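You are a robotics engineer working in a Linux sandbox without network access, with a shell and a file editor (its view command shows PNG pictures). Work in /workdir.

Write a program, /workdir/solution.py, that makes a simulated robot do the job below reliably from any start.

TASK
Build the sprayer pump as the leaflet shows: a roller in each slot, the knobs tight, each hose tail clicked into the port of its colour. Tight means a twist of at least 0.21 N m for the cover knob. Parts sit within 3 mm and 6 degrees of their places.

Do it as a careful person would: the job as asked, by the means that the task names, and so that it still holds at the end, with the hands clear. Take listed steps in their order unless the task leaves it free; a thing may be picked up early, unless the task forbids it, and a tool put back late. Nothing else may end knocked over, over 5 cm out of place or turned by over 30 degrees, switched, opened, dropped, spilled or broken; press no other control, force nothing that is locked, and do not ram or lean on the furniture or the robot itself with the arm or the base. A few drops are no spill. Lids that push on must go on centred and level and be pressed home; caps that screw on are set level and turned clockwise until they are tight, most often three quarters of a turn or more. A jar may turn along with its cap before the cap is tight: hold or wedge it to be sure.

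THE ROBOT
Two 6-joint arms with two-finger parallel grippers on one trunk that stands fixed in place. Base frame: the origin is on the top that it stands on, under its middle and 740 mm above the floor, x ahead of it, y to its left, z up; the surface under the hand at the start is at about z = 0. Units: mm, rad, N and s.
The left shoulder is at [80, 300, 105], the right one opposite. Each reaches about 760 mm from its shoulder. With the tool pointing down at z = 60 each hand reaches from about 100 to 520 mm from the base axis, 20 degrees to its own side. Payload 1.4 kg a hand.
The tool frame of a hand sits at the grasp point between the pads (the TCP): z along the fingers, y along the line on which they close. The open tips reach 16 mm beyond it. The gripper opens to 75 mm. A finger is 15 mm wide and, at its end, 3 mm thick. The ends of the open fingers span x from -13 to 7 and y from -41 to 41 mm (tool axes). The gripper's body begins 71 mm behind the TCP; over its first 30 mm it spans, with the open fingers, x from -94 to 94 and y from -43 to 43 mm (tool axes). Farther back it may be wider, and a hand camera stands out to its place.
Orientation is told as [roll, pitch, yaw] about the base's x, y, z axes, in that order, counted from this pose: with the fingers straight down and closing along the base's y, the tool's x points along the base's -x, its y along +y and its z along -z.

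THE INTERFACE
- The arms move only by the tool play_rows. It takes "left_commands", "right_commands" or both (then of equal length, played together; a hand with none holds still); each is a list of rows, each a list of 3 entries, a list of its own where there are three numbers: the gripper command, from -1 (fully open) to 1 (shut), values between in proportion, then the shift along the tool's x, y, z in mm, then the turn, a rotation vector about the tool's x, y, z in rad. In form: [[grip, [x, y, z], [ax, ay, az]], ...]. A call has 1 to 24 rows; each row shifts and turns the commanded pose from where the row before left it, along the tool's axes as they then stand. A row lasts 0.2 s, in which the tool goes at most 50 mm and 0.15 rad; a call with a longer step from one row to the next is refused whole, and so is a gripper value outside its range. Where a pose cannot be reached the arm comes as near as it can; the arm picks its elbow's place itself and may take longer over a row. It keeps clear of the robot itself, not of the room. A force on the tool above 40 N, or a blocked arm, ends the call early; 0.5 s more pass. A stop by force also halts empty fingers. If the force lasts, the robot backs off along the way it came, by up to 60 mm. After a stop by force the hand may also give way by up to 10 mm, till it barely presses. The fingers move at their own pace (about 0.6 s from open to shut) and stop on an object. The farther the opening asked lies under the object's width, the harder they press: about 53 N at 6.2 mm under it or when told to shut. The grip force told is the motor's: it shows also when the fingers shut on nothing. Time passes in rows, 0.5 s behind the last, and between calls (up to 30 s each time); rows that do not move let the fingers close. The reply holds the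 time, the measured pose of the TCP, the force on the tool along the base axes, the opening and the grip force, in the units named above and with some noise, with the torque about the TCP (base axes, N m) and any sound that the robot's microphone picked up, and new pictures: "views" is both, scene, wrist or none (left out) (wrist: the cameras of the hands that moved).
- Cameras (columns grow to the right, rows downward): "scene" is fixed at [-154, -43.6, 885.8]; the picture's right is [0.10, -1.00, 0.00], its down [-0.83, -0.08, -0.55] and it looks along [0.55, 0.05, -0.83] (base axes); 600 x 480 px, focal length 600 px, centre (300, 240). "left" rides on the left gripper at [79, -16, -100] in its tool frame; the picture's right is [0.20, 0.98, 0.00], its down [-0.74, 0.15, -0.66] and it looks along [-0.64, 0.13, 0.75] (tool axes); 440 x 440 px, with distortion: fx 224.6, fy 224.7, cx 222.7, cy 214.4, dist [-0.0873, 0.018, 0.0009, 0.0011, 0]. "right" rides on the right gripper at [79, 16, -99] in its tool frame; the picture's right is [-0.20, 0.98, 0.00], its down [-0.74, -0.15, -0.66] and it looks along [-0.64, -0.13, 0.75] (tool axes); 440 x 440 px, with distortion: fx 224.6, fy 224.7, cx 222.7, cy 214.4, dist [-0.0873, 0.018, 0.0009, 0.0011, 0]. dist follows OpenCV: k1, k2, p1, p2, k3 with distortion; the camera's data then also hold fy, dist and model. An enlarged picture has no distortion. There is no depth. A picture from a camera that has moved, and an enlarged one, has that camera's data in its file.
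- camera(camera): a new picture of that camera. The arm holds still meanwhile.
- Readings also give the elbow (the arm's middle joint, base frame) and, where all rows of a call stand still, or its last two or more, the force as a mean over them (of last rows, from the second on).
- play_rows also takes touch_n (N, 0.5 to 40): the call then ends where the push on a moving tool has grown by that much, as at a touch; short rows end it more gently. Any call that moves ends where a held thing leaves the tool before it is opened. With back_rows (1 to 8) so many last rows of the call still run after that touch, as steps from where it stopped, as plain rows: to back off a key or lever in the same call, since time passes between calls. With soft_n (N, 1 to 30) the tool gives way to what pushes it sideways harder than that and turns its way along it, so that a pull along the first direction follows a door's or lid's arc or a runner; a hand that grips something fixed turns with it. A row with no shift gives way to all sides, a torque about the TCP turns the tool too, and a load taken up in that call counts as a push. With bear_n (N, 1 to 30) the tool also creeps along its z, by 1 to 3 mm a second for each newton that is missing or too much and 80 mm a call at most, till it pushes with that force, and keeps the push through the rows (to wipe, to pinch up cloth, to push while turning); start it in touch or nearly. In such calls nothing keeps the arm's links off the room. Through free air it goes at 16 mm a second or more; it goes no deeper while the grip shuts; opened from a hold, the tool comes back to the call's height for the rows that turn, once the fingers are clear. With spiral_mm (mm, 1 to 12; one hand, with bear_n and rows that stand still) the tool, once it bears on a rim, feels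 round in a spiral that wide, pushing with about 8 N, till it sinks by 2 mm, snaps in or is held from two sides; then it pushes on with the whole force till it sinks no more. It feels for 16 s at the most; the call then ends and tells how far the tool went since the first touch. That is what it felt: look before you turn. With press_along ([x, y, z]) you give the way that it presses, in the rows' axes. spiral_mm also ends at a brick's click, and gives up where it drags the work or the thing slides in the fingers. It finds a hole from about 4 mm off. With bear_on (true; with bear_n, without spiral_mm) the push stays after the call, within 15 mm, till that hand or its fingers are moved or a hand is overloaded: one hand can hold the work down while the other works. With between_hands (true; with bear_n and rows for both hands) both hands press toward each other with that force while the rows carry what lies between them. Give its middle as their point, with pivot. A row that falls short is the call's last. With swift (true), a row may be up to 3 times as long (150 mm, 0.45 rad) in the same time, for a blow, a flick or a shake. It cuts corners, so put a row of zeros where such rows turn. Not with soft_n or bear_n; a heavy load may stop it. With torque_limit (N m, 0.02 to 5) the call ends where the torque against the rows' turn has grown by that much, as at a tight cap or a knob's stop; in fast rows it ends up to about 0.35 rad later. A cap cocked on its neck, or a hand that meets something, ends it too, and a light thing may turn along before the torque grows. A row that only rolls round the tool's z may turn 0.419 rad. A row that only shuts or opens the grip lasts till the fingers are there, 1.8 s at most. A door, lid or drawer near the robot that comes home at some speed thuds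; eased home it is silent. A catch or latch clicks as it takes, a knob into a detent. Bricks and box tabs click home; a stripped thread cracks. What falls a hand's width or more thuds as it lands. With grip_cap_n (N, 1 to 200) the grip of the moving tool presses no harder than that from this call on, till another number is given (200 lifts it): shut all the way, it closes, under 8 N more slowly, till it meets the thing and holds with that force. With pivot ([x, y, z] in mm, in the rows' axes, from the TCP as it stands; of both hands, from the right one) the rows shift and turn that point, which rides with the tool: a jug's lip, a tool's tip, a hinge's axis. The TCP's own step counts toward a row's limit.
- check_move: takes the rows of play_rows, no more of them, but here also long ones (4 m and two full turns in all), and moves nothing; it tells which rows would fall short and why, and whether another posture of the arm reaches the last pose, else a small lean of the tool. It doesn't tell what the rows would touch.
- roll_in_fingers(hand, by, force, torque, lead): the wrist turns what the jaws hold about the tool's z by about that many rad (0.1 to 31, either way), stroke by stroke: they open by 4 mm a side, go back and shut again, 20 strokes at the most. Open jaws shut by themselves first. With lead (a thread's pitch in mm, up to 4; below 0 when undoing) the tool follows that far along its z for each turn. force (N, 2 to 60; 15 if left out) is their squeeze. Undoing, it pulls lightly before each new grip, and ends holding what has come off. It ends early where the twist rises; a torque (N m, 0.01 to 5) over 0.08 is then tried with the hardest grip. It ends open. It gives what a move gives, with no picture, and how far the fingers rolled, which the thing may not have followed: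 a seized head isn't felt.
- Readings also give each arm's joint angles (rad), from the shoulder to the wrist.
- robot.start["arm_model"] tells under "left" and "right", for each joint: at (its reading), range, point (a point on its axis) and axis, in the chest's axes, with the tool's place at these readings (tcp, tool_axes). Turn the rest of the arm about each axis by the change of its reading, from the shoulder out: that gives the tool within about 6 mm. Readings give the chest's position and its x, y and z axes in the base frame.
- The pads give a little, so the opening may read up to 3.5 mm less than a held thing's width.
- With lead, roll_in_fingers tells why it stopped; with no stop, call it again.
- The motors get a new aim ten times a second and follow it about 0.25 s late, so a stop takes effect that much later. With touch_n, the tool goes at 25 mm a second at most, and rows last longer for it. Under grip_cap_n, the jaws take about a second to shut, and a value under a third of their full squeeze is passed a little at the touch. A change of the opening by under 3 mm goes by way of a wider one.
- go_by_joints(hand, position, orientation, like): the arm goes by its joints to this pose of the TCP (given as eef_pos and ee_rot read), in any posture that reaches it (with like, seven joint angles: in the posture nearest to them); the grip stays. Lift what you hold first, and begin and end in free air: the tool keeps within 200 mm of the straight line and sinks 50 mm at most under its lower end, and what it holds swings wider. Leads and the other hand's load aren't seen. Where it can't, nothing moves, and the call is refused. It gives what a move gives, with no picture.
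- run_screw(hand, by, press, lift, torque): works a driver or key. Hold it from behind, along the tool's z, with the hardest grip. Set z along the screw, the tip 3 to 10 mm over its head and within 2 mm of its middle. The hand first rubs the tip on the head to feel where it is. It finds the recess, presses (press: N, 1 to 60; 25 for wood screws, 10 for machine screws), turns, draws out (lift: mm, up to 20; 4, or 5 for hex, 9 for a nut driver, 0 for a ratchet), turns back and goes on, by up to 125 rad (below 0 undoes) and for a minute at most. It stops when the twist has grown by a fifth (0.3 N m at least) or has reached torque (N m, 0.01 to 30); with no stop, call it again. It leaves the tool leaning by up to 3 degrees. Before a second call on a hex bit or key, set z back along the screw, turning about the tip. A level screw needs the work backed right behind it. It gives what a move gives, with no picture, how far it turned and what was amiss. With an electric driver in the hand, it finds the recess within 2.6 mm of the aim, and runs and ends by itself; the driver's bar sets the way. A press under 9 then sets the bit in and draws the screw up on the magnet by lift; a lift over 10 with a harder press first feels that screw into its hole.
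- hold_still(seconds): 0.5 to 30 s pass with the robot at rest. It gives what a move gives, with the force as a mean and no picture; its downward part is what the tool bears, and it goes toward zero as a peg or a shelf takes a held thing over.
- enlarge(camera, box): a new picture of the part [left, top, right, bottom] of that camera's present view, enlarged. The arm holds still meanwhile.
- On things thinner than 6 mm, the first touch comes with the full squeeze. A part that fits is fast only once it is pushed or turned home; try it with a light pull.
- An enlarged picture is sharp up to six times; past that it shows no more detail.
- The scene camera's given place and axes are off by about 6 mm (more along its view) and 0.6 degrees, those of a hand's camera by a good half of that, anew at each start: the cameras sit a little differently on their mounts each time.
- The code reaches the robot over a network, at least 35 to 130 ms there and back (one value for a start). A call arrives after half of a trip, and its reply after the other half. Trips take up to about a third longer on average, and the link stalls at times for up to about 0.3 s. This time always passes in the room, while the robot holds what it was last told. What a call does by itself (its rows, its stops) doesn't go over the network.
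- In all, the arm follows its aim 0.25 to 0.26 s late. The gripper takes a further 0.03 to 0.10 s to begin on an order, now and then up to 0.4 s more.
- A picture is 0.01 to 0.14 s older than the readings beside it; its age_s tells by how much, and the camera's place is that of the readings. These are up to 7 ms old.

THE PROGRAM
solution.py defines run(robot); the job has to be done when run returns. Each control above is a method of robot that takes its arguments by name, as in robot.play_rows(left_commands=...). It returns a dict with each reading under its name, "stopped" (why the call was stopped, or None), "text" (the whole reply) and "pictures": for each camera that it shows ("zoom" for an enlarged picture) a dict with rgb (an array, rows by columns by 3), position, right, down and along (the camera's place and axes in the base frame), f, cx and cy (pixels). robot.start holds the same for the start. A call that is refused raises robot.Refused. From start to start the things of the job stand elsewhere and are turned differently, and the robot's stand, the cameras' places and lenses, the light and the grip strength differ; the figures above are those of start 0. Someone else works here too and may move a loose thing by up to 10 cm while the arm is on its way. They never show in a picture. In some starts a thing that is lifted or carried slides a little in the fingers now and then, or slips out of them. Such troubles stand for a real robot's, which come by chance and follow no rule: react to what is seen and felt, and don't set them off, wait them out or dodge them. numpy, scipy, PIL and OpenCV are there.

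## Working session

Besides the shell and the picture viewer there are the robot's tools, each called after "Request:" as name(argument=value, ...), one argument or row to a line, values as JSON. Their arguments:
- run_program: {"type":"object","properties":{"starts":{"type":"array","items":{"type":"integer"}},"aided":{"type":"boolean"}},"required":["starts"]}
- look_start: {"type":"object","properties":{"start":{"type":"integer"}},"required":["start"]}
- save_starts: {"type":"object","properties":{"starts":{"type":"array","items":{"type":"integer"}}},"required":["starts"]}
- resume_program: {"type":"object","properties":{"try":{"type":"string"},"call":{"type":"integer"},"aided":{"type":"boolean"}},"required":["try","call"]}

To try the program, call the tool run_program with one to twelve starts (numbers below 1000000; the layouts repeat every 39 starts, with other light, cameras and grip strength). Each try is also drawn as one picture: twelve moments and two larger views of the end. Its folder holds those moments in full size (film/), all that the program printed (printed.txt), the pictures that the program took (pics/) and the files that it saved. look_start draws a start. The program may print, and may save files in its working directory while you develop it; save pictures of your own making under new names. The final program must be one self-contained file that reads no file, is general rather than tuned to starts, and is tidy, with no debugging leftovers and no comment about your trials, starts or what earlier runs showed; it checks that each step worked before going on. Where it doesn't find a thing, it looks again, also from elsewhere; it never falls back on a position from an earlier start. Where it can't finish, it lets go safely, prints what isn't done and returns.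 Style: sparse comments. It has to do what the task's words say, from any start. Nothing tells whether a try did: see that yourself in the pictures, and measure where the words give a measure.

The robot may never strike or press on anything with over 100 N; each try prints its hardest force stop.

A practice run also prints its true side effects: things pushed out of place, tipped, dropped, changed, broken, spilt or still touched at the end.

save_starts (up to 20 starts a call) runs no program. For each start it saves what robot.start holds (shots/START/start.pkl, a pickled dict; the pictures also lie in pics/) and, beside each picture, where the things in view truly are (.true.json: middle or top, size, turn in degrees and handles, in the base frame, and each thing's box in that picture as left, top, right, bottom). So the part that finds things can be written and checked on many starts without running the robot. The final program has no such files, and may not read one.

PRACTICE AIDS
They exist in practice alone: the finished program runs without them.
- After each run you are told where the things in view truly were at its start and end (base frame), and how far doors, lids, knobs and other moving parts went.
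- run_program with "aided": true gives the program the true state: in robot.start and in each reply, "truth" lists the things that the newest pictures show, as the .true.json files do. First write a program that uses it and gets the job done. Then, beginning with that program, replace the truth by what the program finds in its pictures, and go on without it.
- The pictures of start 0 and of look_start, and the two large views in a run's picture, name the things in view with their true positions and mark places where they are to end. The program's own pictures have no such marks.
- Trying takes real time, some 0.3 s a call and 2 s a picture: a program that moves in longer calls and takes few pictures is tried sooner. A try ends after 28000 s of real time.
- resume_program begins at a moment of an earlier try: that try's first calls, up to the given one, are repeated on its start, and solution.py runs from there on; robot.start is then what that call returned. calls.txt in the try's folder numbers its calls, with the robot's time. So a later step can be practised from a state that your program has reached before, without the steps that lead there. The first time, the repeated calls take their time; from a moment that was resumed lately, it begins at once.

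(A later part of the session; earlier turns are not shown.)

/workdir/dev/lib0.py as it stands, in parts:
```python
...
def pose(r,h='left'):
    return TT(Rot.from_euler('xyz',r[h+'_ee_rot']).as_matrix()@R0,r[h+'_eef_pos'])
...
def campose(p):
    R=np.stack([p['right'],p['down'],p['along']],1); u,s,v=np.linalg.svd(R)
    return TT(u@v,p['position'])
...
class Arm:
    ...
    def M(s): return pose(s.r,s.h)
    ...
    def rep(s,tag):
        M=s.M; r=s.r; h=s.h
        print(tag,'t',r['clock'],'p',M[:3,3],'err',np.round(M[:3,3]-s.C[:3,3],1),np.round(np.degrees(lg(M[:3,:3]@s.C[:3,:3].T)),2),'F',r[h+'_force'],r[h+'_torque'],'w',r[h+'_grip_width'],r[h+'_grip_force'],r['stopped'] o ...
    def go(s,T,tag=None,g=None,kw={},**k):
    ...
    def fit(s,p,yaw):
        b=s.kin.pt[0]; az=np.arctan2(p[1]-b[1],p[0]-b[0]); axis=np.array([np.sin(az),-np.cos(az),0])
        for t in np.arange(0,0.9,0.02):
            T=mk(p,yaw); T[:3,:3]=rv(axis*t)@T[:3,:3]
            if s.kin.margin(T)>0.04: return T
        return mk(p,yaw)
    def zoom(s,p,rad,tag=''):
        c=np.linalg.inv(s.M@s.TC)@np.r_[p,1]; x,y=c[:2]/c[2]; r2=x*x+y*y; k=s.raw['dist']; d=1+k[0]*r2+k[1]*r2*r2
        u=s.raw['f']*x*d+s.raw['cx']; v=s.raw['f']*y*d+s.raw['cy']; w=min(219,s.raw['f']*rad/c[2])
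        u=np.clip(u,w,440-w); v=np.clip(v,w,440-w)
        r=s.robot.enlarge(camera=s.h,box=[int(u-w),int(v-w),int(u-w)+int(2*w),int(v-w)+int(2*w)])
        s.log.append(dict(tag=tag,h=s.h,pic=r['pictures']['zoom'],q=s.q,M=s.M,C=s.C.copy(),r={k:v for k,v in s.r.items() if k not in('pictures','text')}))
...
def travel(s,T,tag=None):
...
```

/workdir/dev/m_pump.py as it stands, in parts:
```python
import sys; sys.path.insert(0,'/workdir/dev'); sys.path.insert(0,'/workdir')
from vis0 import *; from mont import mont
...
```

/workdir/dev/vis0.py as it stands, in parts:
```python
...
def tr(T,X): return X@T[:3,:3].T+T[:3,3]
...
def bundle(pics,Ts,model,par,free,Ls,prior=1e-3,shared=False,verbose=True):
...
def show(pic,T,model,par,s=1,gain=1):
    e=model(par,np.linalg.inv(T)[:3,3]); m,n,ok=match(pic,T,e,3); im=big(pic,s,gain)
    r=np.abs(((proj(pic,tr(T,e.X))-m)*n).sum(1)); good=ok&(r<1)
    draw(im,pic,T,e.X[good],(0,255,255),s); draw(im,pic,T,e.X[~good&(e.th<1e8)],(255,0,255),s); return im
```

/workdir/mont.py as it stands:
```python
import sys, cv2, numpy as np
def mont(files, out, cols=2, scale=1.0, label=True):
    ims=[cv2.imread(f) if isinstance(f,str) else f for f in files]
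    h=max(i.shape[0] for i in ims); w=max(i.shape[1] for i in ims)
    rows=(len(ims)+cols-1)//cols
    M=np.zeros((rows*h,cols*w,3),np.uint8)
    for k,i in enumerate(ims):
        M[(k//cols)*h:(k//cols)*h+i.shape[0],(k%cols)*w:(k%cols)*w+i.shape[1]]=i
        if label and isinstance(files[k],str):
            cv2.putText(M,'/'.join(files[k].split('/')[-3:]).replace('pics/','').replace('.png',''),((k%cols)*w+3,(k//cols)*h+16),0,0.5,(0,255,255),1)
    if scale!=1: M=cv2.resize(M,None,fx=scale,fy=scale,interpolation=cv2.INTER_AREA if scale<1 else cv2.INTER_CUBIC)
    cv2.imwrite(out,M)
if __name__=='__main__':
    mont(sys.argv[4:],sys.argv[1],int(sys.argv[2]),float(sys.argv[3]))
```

View /workdir/tmp/a.png

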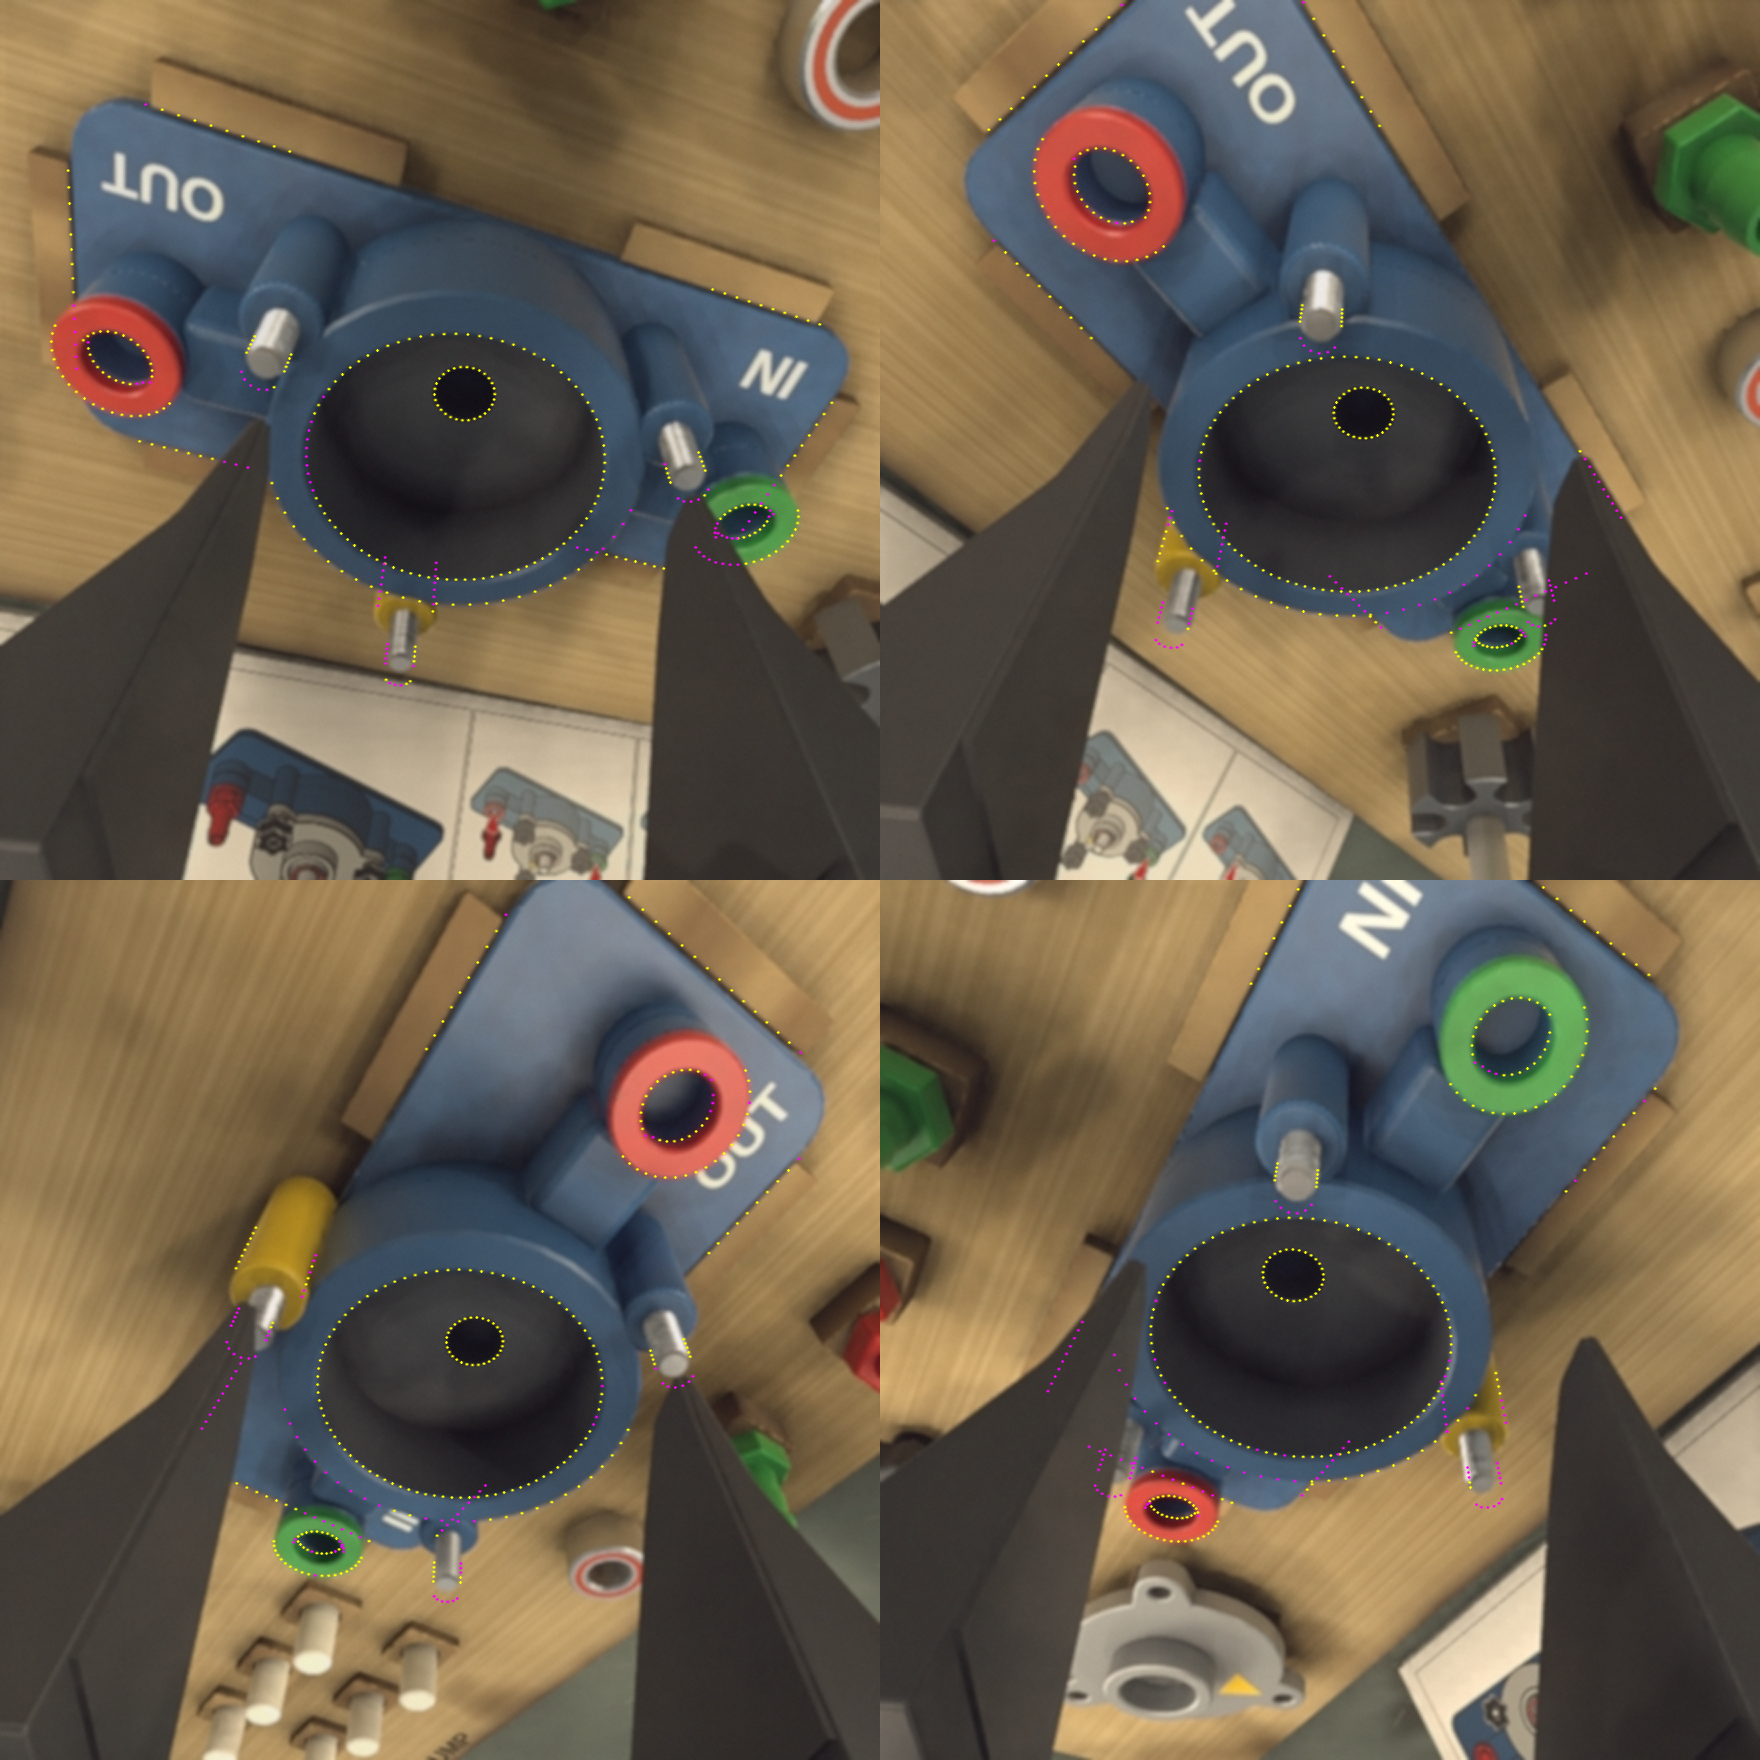

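```bash
cd /workdir; cat > solution.py <<'EOF'
import sys; sys.path.insert(0,'/workdir/dev')
from lib0 import *
def run(robot):
    np.set_printoptions(suppress=True,precision=2,linewidth=200)
    L=Arm(robot,'left'); P=np.array([366,44,50.])
    L.travel(L.fit([380,250,150],0))
    try:
      for yaw,back,z in [(-0.7,30,130),(-0.7,0,140),(0,30,125),(0.7,30,130),(-1.4,30,125),(-2.2,30,130),(-0.7,90,160),(0.5,120,170),(-2.2,140,170),(-2.5,160,150),(-1.5,140,170),(-0.7,40,220),(-0.7,30,130)]:
        d=np.array([np.cos(yaw),np.sin(yaw),0]); p=P-d*back; p[2]=z
        L.travel(L.fit(p,yaw))
        L.zoom(P,115,'pump')
      L.travel(L.fit([400,300,140],0))
      T=np.array([0,0,0.])
      for g in (-1,-0.3,0.4,1):
        L.go(L.C,g=g,n=4); L.zoom(L.M[:3,3],50,'fing'); L.rep('g')
      L.travel(L.fit([330,170,140],0)); L.zoom(L.M[:3,3],30,'fing')
    finally:
      pickle.dump(L.log,open('log.pkl','wb'))
EOF
```

```text
(no output)
```

Request:
run_program(
  starts=[1,2,3,4],
)

```text
start 1: the program ran to its end; ended at 52 s after 39 calls; force stops 0; side effects: none; picture: runs/006_start1/film.png
truly, at the start (base frame, mm): rotor middle [537.0, 134.0, 60.0], turned -135.0 degrees; roller middle [527.0, 258.0, 30.0], turned -135.0 degrees; roller middle [491.0, 223.0, 30.0], turned -135.0 degrees; roller middle [456.0, 187.0, 30.0], turned -135.0 degrees; roller middle [490.0, 295.0, 30.0], turned -135.0 degrees; roller middle [455.0, 260.0, 30.0], turned -135.0 degrees; roller middle [419.0, 224.0, 30.0], turned -135.0 degrees; pump cover middle [261.0, -140.0, 39.0], turned -135.0 degrees; bearing middle [329.0, 166.0, 24.0], turned -135.0 degrees; cover knob middle [202.0, -4.0, 26.0], turned -135.0 degrees; cover knob middle [158.0,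 -47.0, 26.0], turned -135.0 degrees; cover knob middle [114.0, -91.0, 26.0], turned -135.0 degrees; green hose tail middle [279.0, 117.0, 43.0], turned -135.0 degrees; lid middle [315.0, -428.0, 173.0], turned -135.0 degrees; spray can middle [315.0, -428.0, 89.0], turned -135.0 degrees; ear defenders middle [159.0, -499.0, 41.0], turned -155.0 degrees
truly, at the end (base frame, mm): rotor middle [537.0, 134.0, 60.0], turned -135.0 degrees; roller middle [527.0, 258.0, 30.0], turned -135.0 degrees; roller middle [491.0, 223.0, 30.0], turned -135.0 degrees; roller middle [456.0, 187.0, 30.0], turned -135.0 degrees; roller middle [490.0, 295.0, 30.0], turned -135.0 degrees; roller middle [455.0, 260.0, 30.0], turned -135.0 degrees; roller middle [419.0, 224.0, 30.0], turned -135.0 degrees; pump cover middle [261.0, -140.0, 39.0], turned -135.0 degrees; bearing middle [329.0, 166.0, 24.0], turned -135.0 degrees; cover knob middle [202.0, -4.0, 26.0], turned -135.0 degrees; cover knob middle [158.0, -47.0, 26.0], turned -135.0 degrees; cover knob middle [114.0, -91.0, 26.0], turned -135.0 degrees; green hose tail middle [279.0, 117.0, 43.0], turned -135.0 degrees; lid middle [315.0, -428.0, 173.0], turned -135.0 degrees; spray can middle [315.0, -428.0, 89.0], turned -135.0 degrees; pump body middle [370.0, 40.0, 49.0], turned -135.0 degrees
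['left hand out of reach, approached as far as the arm can: row 3 (row 3: joint 4 at its end (1 is at the shoulder); short by 12.0 mm and 0.105 rad)']
g t 44.6 p [380.5 299.  130.5] err [-19.5  -1.   -9.5] [-1.57 -4.36  3.94] F [-6.6, -0.2, -3.6] [0.04, -0.07, 0.07] w 74.7 0.1  []
g t 46.4 p [380.6 298.5 130.1] err [-19.4  -1.5  -9.9] [-1.58 -4.24  3.83] F [-6.1, 0.8, -3.4] [0.06, -0.04, 0.03] w 49.0 0.1  []
g t 48.1 p [380.5 298.7 130.1] err [-19.5  -1.3  -9.9] [-1.63 -4.24  3.94] F [0.4, 1.1, -0.1] [0.08, -0.05, 0.0] w 23.2 0.0  []
g t 49.9 p [380.2 298.  130.1] err [-19.8  -2.   -9.9] [-1.58 -4.18  3.83] F [-3.4, 0.1, -2.2] [0.06, -0.07, 0.08] w 0.0 42.8  []

start 2: the program ran to its end; ended at 49 s after 39 calls; force stops 0; side effects: none; picture: runs/006_start2/film.png
truly, at the start (base frame, mm): rotor middle [537.0, 134.0, 60.0], turned -135.0 degrees; roller middle [527.0, 258.0, 30.0], turned -135.0 degrees; roller middle [491.0, 223.0, 30.0], turned -135.0 degrees; roller middle [456.0, 187.0, 30.0], turned -135.0 degrees; roller middle [490.0, 295.0, 30.0], turned -135.0 degrees; roller middle [455.0, 260.0, 30.0], turned -135.0 degrees; roller middle [419.0, 224.0, 30.0], turned -135.0 degrees; pump cover middle [261.0, -140.0, 39.0], turned -135.0 degrees; bearing middle [329.0, 166.0, 24.0], turned -135.0 degrees; cover knob middle [202.0, -4.0, 26.0], turned -135.0 degrees; cover knob middle [158.0, -47.0, 26.0], turned -135.0 degrees; cover knob middle [114.0, -91.0, 26.0], turned -135.0 degrees; green hose tail middle [279.0, 117.0, 43.0], turned -135.0 degrees; red hose tail middle [237.0, 74.0, 43.0], turned -135.0 degrees; lid middle [315.0, -428.0, 173.0], turned -135.0 degrees; spray can middle [315.0, -428.0, 89.0], turned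 -135.0 degrees
truly, at the end (base frame, mm): rotor middle [537.0, 134.0, 60.0], turned -135.0 degrees; roller middle [527.0, 258.0, 30.0], turned -135.0 degrees; roller middle [491.0, 223.0, 30.0], turned -135.0 degrees; roller middle [456.0, 187.0, 30.0], turned -135.0 degrees; roller middle [490.0, 295.0, 30.0], turned -135.0 degrees; roller middle [455.0, 260.0, 30.0], turned -135.0 degrees; roller middle [419.0, 224.0, 30.0], turned -135.0 degrees; pump cover middle [261.0, -140.0, 39.0], turned -135.0 degrees; bearing middle [329.0, 166.0, 24.0], turned -135.0 degrees; cover knob middle [202.0, -4.0, 26.0], turned -135.0 degrees; cover knob middle [158.0, -47.0, 26.0], turned -135.0 degrees; cover knob middle [114.0, -91.0, 26.0], turned -135.0 degrees; green hose tail middle [279.0, 117.0, 43.0], turned -135.0 degrees; red hose tail middle [237.0, 74.0, 43.0], turned -135.0 degrees; pump body middle [370.0, 40.0, 49.0], turned -135.0 degrees; sprayer pump board middle [357.0, 53.0, 15.0], turned -135.0 degrees
['left hand out of reach, approached as far as the arm can: row 3 (row 3: joint 4 at its end (1 is at the shoulder); short by 13.0 mm and 0.105 rad)']
g t 42.7 p [380.4 298.8 130.3] err [-19.6  -1.2  -9.7] [-1.34 -4.18  4.13] F [-6.0, -0.1, -3.6] [0.05, -0.03, 0.08] w 75.1 0.0  []
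g t 44.3 p [379.5 298.5 129.6] err [-20.5  -1.5 -10.4] [-1.57 -4.07  4.18] F [2.4, -0.9, 2.0] [0.09, 0.01, 0.08] w 49.0 0.1  []
g t 45.9 p [379.5 298.6 129.6] err [-20.5  -1.4 -10.4] [-1.69 -3.96  4.23] F [-5.2, -0.6, -1.7] [0.1, -0.05, 0.09] w 23.0 0.1  []
g t 47.5 p [380.2 298.2 130.1] err [-19.8  -1.8  -9.9] [-1.63 -3.96  4.06] F [-7.7, 0.2, -2.9] [0.05, -0.03, 0.07] w 0.0 46.1  []

start 3: the program ran to its end; ended at 50 s after 39 calls; force stops 0; side effects: none; picture: runs/006_start3/film.png
truly, at the start (base frame, mm): rotor middle [537.0, 134.0, 60.0], turned -135.0 degrees; roller middle [527.0, 258.0, 30.0], turned -135.0 degrees; roller middle [491.0, 223.0, 30.0], turned -135.0 degrees; roller middle [456.0, 187.0, 30.0], turned -135.0 degrees; roller middle [490.0, 295.0, 30.0], turned -135.0 degrees; roller middle [455.0, 260.0, 30.0], turned -135.0 degrees; roller middle [419.0, 224.0, 30.0], turned -135.0 degrees; pump cover middle [261.0, -140.0, 39.0], turned -135.0 degrees; bearing middle [329.0, 166.0, 24.0], turned -135.0 degrees; cover knob middle [202.0, -4.0, 26.0], turned -135.0 degrees; cover knob middle [158.0, -47.0, 26.0], turned -135.0 degrees; cover knob middle [114.0, -91.0, 26.0], turned -135.0 degrees; green hose tail middle [279.0, 117.0, 43.0], turned -135.0 degrees; red hose tail middle [237.0, 74.0, 43.0], turned -135.0 degrees; lid middle [315.0, -428.0, 173.0], turned -135.0 degrees; spray can middle [315.0, -428.0, 89.0], turned -135.0 degrees
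truly, at the end (base frame, mm): rotor middle [537.0, 134.0, 60.0], turned -135.0 degrees; roller middle [527.0, 258.0, 30.0], turned -135.0 degrees; roller middle [491.0, 223.0, 30.0], turned -135.0 degrees; roller middle [456.0, 187.0, 30.0], turned -135.0 degrees; roller middle [490.0, 295.0, 30.0], turned -135.0 degrees; roller middle [455.0, 260.0, 30.0], turned -135.0 degrees; roller middle [419.0, 224.0, 30.0], turned -135.0 degrees; pump cover middle [261.0, -140.0, 39.0], turned -135.0 degrees; bearing middle [329.0, 166.0, 24.0], turned -135.0 degrees; cover knob middle [202.0, -4.0, 26.0], turned -135.0 degrees; cover knob middle [158.0, -47.0, 26.0], turned -135.0 degrees; cover knob middle [114.0, -91.0, 26.0], turned -135.0 degrees; green hose tail middle [279.0, 117.0, 43.0], turned -135.0 degrees; red hose tail middle [237.0, 74.0, 43.0], turned -135.0 degrees; lid middle [315.0, -428.0, 173.0], turned -135.0 degrees; spray can middle [315.0, -428.0, 89.0], turned -135.0 degrees
['left hand out of reach, approached as far as the arm can: row 3 (row 3: joint 4 at its end (1 is at the shoulder); short by 12.0 mm and 0.105 rad)']
g t 43.4 p [379.8 296.5 130.5] err [-20.2  -3.5  -9.5] [-1.74 -4.08  4.23] F [-6.8, -0.5, -4.3] [0.06, -0.05, 0.1] w 74.8 0.0  []
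g t 45.0 p [379.7 296.4 130.5] err [-20.3  -3.6  -9.5] [-1.75 -3.96  4.17] F [-6.9, 0.3, -2.9] [0.04, -0.03, 0.05] w 49.0 0.0  []
g t 46.7 p [379.6 296.4 130.5] err [-20.4  -3.6  -9.5] [-1.69 -3.85  4.18] F [-6.4, -0.1, -2.0] [0.07, -0.03, 0.06] w 23.0 0.0  []
g t 48.4 p [378.5 296.4 129.7] err [-21.5  -3.6 -10.3] [-1.87 -3.68  4.12] F [0.1, -0.5, -2.3] [0.05, 0.0, 0.06] w 0.0 44.4  []

start 4: the program ran to its end; ended at 50 s after 39 calls; force stops 0; side effects: none; picture: runs/006_start4/film.png
truly, at the start (base frame, mm): rotor middle [537.0, 134.0, 60.0], turned -135.0 degrees; roller middle [527.0, 258.0, 30.0], turned -135.0 degrees; roller middle [491.0, 223.0, 30.0], turned -135.0 degrees; roller middle [456.0, 187.0, 30.0], turned -135.0 degrees; roller middle [490.0, 295.0, 30.0], turned -135.0 degrees; roller middle [455.0, 260.0, 30.0], turned -135.0 degrees; roller middle [419.0, 224.0, 30.0], turned -135.0 degrees; pump cover middle [261.0, -140.0, 39.0], turned -135.0 degrees; bearing middle [329.0, 166.0, 24.0], turned -135.0 degrees; cover knob middle [202.0, -4.0, 26.0], turned -135.0 degrees; cover knob middle [158.0, -47.0, 26.0], turned -135.0 degrees; cover knob middle [114.0, -91.0, 26.0], turned -135.0 degrees; green hose tail middle [279.0, 117.0, 43.0], turned -135.0 degrees; red hose tail middle [237.0, 74.0, 43.0], turned -135.0 degrees; lid middle [315.0, -428.0, 173.0], turned -135.0 degrees; spray can middle [315.0, -428.0, 89.0], turned -135.0 degrees
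truly, at the end (base frame, mm): rotor middle [537.0, 134.0, 60.0], turned -135.0 degrees; roller middle [527.0, 258.0, 30.0], turned -135.0 degrees; roller middle [456.0, 187.0, 30.0], turned -135.0 degrees; roller middle [490.0, 295.0, 30.0], turned -135.0 degrees; roller middle [455.0, 260.0, 30.0], turned -135.0 degrees; roller middle [419.0, 224.0, 30.0], turned -135.0 degrees; pump cover middle [261.0, -140.0, 39.0], turned -135.0 degrees; bearing middle [329.0, 166.0, 24.0], turned -135.0 degrees; cover knob middle [202.0, -4.0, 26.0], turned -135.0 degrees; cover knob middle [158.0, -47.0, 26.0], turned -135.0 degrees; cover knob middle [114.0, -91.0, 26.0], turned -135.0 degrees; green hose tail middle [279.0, 117.0, 43.0], turned -135.0 degrees; red hose tail middle [237.0, 74.0, 43.0], turned -135.0 degrees; pump body middle [370.0, 40.0, 49.0], turned -135.0 degrees; sprayer pump board middle [357.0, 53.0, 15.0], turned -135.0 degrees; lid middle [315.0, -428.0, 173.0], turned -135.0 degrees
['left hand out of reach, approached as far as the arm can: row 3 (row 3: joint 4 at its end (1 is at the shoulder); short by 13.0 mm and 0.105 rad)']
g t 43.2 p [379.8 298.6 130.6] err [-20.2  -1.4  -9.4] [-1.56 -4.24  4.23] F [-6.9, -0.1, -3.2] [0.09, -0.04, 0.07] w 75.0 0.1  []
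g t 44.9 p [379.8 298.6 130.7] err [-20.2  -1.4  -9.3] [-1.62 -4.25  4.23] F [-7.2, 0.4, -3.9] [0.07, -0.02, 0.06] w 49.2 0.0  []
g t 46.5 p [379.9 298.2 130.8] err [-20.1  -1.8  -9.2] [-1.68 -4.08  4.23] F [-2.1, 0.6, 0.3] [0.0, -0.03, 0.09] w 23.3 0.0  []
g t 48.1 p [379.9 298.3 130.4] err [-20.1  -1.7  -9.6] [-1.63 -3.96  4.23] F [-5.9, -0.6, -1.3] [0.0, -0.06, 0.06] w 0.0 38.2  []
```

```bash
cd /workdir; ls runs; cat > dev/t3.py <<'EOF'
import sys; sys.path.insert(0,'/workdir/dev'); sys.path.insert(0,'/workdir')
from m_pump import *
Ts,par=pickle.load(open('/workdir/tmp/pumpba.pkl','rb'))
for k in par:
    if k in('H','H2','pz','pzi','pzi2','zp','hz'): par[k]=(par[k]-62)*1.01+66
    else: par[k]*=1.01
par['sz']=84
np.set_printoptions(suppress=True,precision=1,linewidth=200)
allp=[];allT=[];ims=[]
for run in sys.argv[1:]:
    log=[e for e in pickle.load(open(run+'/log.pkl','rb')) if e['tag']=='pump']
    TP=TT(rv([0,0,np.radians(-135)]),[370,40,0])@TT(None,[0,-6,0])
    pics=[e['pic'] for e in log]; Ts=[np.linalg.inv(campose(p))@TP for p in pics]
    Ts,_=bundle(pics,Ts,model,par,[],[35,30,25,20,15,10,8,6,4,3,3],prior=1)
    for e,T in zip(log,Ts):
        C=TP@np.linalg.inv(T); D=C@np.linalg.inv(campose(e['pic'])); print(tr(D,e['M'][:3,3])-e['M'][:3,3],np.degrees(lg(D[:3,:3])),e['q']*57.3)
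    ims+=[show(p,T,model,par,1) for p,T in zip(pics,Ts)][::3][:4]
    pickle.dump((log,Ts),open(run+'/fit.pkl','wb'))
mont(ims,'/workdir/tmp/a.png',4)
EOF
python3 dev/t3.py $(ls -d runs/* | tail -4) | grep -v "^{"
```

```text
002_start0
003_start0
004_start0
005_start0
006_start1
006_start2
006_start3
006_start4
bore:513/0.01/0.17 outer:121/-0.04/0.35 po:180/-0.06/0.19 pi:152/-0.14/0.22 pi2:109/-0.16/0.33 end:125/0.01/0.27 side:208/0.02/0.29 hole:142/-0.01/0.31 stud:227/0.12/0.50 studtop:185/0.04/0.68 post:50/1.12/1.40
[ -2.2   2.5 -10.2] [-3.7 -7.2  4.9] [40.2 31.5 62.6 84.3 89.6  0.7]
[ -1.2 -14.8   2.1] [-2.1 -2.9 -6.1] [40.3 36.1 52.4 85.5 89.6  0.5]
[-0.2 -2.3 -7.5] [-2.4 -3.3  3.4] [38.8 32.6 63.1 85.  89.9 37.9]
[  3.5   4.5 -16.3] [-2.  -2.7  0.1] [37.8 30.2 65.6 84.9 89.9 77.2]
[  1.3 -14.8   0.4] [-2.5 -2.3 -5.7] [ 41.2  32.1  63.6  84.9  90.  -38.5]
[ 5.9 -6.2  3.6] [ 4.5  2.6 -2.9] [ 41.9  29.9  65.8  84.6  90.  -83.5]
[-17.3  -1.   -0.2] [-1.3 -3.6  6.4] [39.7 17.8 76.2 85.3 89.9 -1.3]
[-1.2 -9.3 -6.9] [ 3.2 -1.8  2.3] [50.3 20.5 69.6 85.6 89.3 78.3]
[  2.2 -14.6   5.5] [-1.3 -3.1 -6.1] [ 26.4  25.6  63.9  84.5  91.  -99. ]
[  2.2 -14.9   6.1] [-1.5 -3.3 -6.1] [  25.6   34.7   53.3   87.1   90.7 -113.1]
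[  1.3 -12.9   3.6] [-1.8 -3.3 -5.8] [ 30.2   8.   87.5  77.8  90.7 -52.6]
[-12.2  29.4   7.9] [-7.1 -3.6 -8.9] [42.2 10.8 72.6 75.8 92.4  4.3]
[-2.4 -2.4 -5.8] [-4.7 -5.5  0.4] [41.1 27.2 69.9 77.2 91.6  4.9]
bore:1137/-0.03/0.14 outer:254/-0.08/0.17 po:461/0.01/0.18 pi:292/-0.21/0.28 pi2:256/-0.05/0.32 end:228/0.01/0.17 side:409/-0.04/0.17 hole:363/-0.10/0.27 stud:380/0.16/0.34 studtop:221/0.34/0.49 post:60/0.48/0.97
[-1.7  1.7 -1.6] [-1.5  2.2  0.7] [39.9 31.8 62.4 84.3 89.6  0.4]
[-1.7  2.5 -2.4] [-1.3  2.2  0.4] [39.8 35.6 53.3 85.  89.6  0.3]
[-2.6  0.3 -0.7] [-1.   2.2  0.4] [38.7 32.3 63.4 84.9 90.  37.7]
[-1.5 -1.4 -0.8] [-0.9  2.1  0.4] [37.8 30.3 65.5 84.8 90.  77.1]
[-0.3  5.5 -3.7] [-1.2  2.4  1.2] [ 41.1  32.3  63.1  85.2  90.  -38.6]
[ 1.6  5.4 -5. ] [-1.   2.9  1. ] [ 41.9  30.2  65.4  85.1  90.1 -83.4]
[-3.4  1.3 -1.5] [-1.4  2.1  0.1] [40.  17.6 76.1 85.4 90.  -1.1]
[-1.6  0.3 -1.7] [-0.1  2.2  0.5] [50.3 20.7 69.8 85.5 89.3 78.1]
[ 1.9  2.4 -4.6] [-1.9  2.5  0.5] [ 26.6  25.3  64.3  84.3  91.2 -98.8]
[ 3.3  2.1 -3.8] [-2.   2.3  0.7] [  25.5   34.1   54.2   86.7   90.6 -113.4]
[-0.9  3.5 -3.5] [-2.1  2.1  0.2] [ 30.2   7.7  87.9  78.   90.6 -52.9]
[-3.   2.3 -3.7] [-0.9  2.2 -0.7] [42.2 11.3 71.5 76.6 92.4  4.5]
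[-2.5  2.7 -2.4] [-1.   2.1  0.3] [41.3 27.  70.2 77.1 91.8  4.6]
bore:920/-0.06/0.18 outer:210/-0.09/0.20 po:380/0.00/0.15 pi:253/-0.20/0.28 pi2:212/-0.03/0.30 end:223/-0.02/0.19 side:353/0.01/0.21 hole:297/-0.08/0.29 stud:343/0.11/0.30 studtop:210/0.15/0.48 post:62/0.97/1.22
[ -3.5 -10.   -1.1] [-0.1 -3.6 -3.1] [39.9 31.6 62.7 84.1 89.6  0.5]
[-3.4 -9.9 -0.5] [ 0.1 -3.6 -2.9] [40.  34.9 54.5 84.5 89.8  0.4]
[-2.2 -1.1 -3.5] [-0.8 -1.2  4.3] [38.7 32.3 63.3 84.8 90.  38.1]
[ -7.3 -13.1  -1.4] [-0.5 -3.4 -3.3] [38.  30.4 65.3 84.6 90.  77.5]
[ -0.1 -10.1  -0.4] [-0.1 -3.8 -2.9] [ 41.   32.3  63.3  85.   90.1 -38.5]
[-9.4  2.1  5.7] [-1.6 -5.4  4.5] [ 41.9  29.6  66.3  84.5  90.1 -83.4]
[-3.4 -9.9 -1.1] [-0.2 -3.7 -3.4] [40.  17.6 76.2 85.1 89.9 -1.1]
[  6.6  15.5 -13.5] [-4.  -2.9 -2.7] [50.3 20.8 69.5 85.4 89.1 78.2]
[  3.  -11.9   6.6] [ 0.6 -4.2 -3.1] [ 26.3  25.2  64.1  84.4  90.9 -99.2]
[  2.4 -12.9   7. ] [ 0.5 -4.3 -3.1] [  25.3   34.6   53.2   87.3   90.4 -113.3]
[ 1.2 -7.4  4. ] [ 0.3 -4.3 -2.8] [ 30.1   7.8  87.7  77.9  90.5 -53. ]
[ -4.9 -10.2   3.1] [ 0.4 -3.8 -2.6] [42.2 11.2 71.6 76.3 92.2  4.5]
[ -4.1 -10.2   0.2] [ 0.1 -3.6 -3.1] [41.3 26.7 70.6 77.2 91.7  4.9]
bore:1059/-0.01/0.15 outer:223/-0.15/0.28 po:444/-0.01/0.20 pi:294/-0.13/0.23 pi2:246/0.04/0.32 end:202/-0.02/0.18 side:395/-0.05/0.25 hole:352/-0.09/0.33 stud:361/0.04/0.32 studtop:221/0.23/0.51 post:62/0.30/0.46
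[ 5.3  3.9 -3.2] [ 2.4  1.7 -1.5] [39.9 31.6 62.5 84.1 89.7  0.4]
[ 5.7  4.  -4.4] [ 2.5  1.6 -1.5] [40.  36.2 52.5 85.3 89.7  0.3]
[ 3.6  4.3 -4.4] [ 2.3  2.  -2. ] [38.7 32.6 63.  84.9 90.  37.9]
[ 1.5  4.2 -5.4] [ 2.   2.  -1.8] [38.  30.  66.  84.4 90.  77.4]
[ 6.7  3.6 -3.8] [ 2.6  1.6 -1.3] [ 41.1  32.4  63.   84.9  90.  -38.4]
[ 5.8  1.8 -4.8] [ 2.4  1.3 -1.5] [ 41.8  30.   65.9  84.7  90.  -83.4]
[ 5.1  3.6 -3.1] [ 2.4  1.7 -1.9] [39.8 18.1 75.7 85.6 90.  -1.1]
[ 4.9  6.2 -6.8] [ 2.8  1.2 -1.6] [50.4 20.6 69.9 85.2 89.3 78.4]
[ 3.6 -1.3 -5.4] [ 2.   1.9 -1.5] [ 26.5  25.3  64.3  84.2  91.  -98.8]
[ 4.2 -2.5 -5.6] [ 1.9  1.9 -1.4] [  25.6   34.4   53.5   86.4   90.6 -113.2]
[ 4.6  2.2 -3.8] [ 2.   1.8 -1.6] [ 30.2   7.5  88.2  78.2  90.7 -52.8]
[ 6.5 -6.6  8.7] [3.3 4.  4.2] [42.5 11.  71.8 76.4 92.6  4.5]
[ 5.1  4.2 -3.7] [ 2.7  1.5 -1.7] [41.3 27.  70.  77.5 91.7  4.8]
```

```bash
cd /workdir; python3 mont.py tmp/a.png 5 0.8 shots/{0..19}/pics/000_left.png; python3 - <<'EOF'
import pickle,sys,numpy as np
sys.path.insert(0,'dev')
from lib0 import *
np.set_printoptions(suppress=True,precision=2,linewidth=200)
for s in range(0,20,2):
    st=pickle.load(open(f'shots/{s}/start.pkl','rb')); p=st['pictures']['left']; T=np.linalg.inv(pose(st))@campose(p)
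    print(s,T[:3,3],T[:3,2],p['f'],p['cx'],p['cy'],p['dist'][:2],p['rgb'].shape,st['pictures']['scene']['f'],st['left_joint angles'])
EOF
```

```text
0 [ 79.25 -16.38 -99.66] [-0.64  0.13  0.76] 224.6 222.7 214.4 [-0.09  0.02] (440, 440, 3) 599.8 [0.005, 0.433, 0.0, 1.278, 1.422, 1.56, 0.014]
2 [ 79.15 -16.58 -99.64] [-0.64  0.13  0.75] 224.6 222.7 214.4 [-0.09  0.02] (440, 440, 3) 554.9 [0.005, 0.433, 0.0, 1.272, 1.426, 1.56, 0.012]
4 [ 79.01 -16.24 -99.68] [-0.64  0.13  0.75] 224.6 222.7 214.4 [-0.09  0.02] (440, 440, 3) 570.4 [0.005, 0.429, 0.0, 1.314, 1.389, 1.56, 0.012]
6 [ 78.95 -16.38 -99.41] [-0.64  0.13  0.75] 224.6 222.7 214.4 [-0.09  0.02] (440, 440, 3) 584.5 [0.005, 0.428, 0.0, 1.344, 1.363, 1.562, 0.014]
8 [ 79.35 -16.28 -99.55] [-0.64  0.13  0.75] 224.6 222.7 214.4 [-0.09  0.02] (440, 440, 3) 584.3 [0.005, 0.433, 0.0, 1.276, 1.426, 1.564, 0.014]
10 [ 78.79 -17.   -99.6 ] [-0.64  0.13  0.76] 224.6 222.7 214.4 [-0.09  0.02] (440, 440, 3) 659.4 [0.003, 0.429, 0.0, 1.314, 1.389, 1.564, 0.01]
12 [ 79.18 -16.62 -99.67] [-0.64  0.13  0.75] 224.6 222.7 214.4 [-0.09  0.02] (440, 440, 3) 582.2 [0.003, 0.435, 0.0, 1.272, 1.426, 1.562, 0.014]
14 [ 79.28 -15.8  -99.59] [-0.64  0.13  0.75] 224.6 222.7 214.4 [-0.09  0.02] (440, 440, 3) 533.4 [0.005, 0.431, 0.0, 1.278, 1.422, 1.564, 0.01]
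16 [ 79.11 -16.34 -99.38] [-0.64  0.14  0.75] 224.6 222.7 214.4 [-0.09  0.02] (440, 440, 3) 659.4 [0.005, 0.435, 0.0, 1.274, 1.426, 1.562, 0.01]
18 [ 79.58 -16.21 -99.81] [-0.64  0.13  0.76] 224.6 222.7 214.4 [-0.09  0.02] (440, 440, 3) 587.6 [0.005, 0.435, 0.0, 1.274, 1.426, 1.564, 0.014]
```

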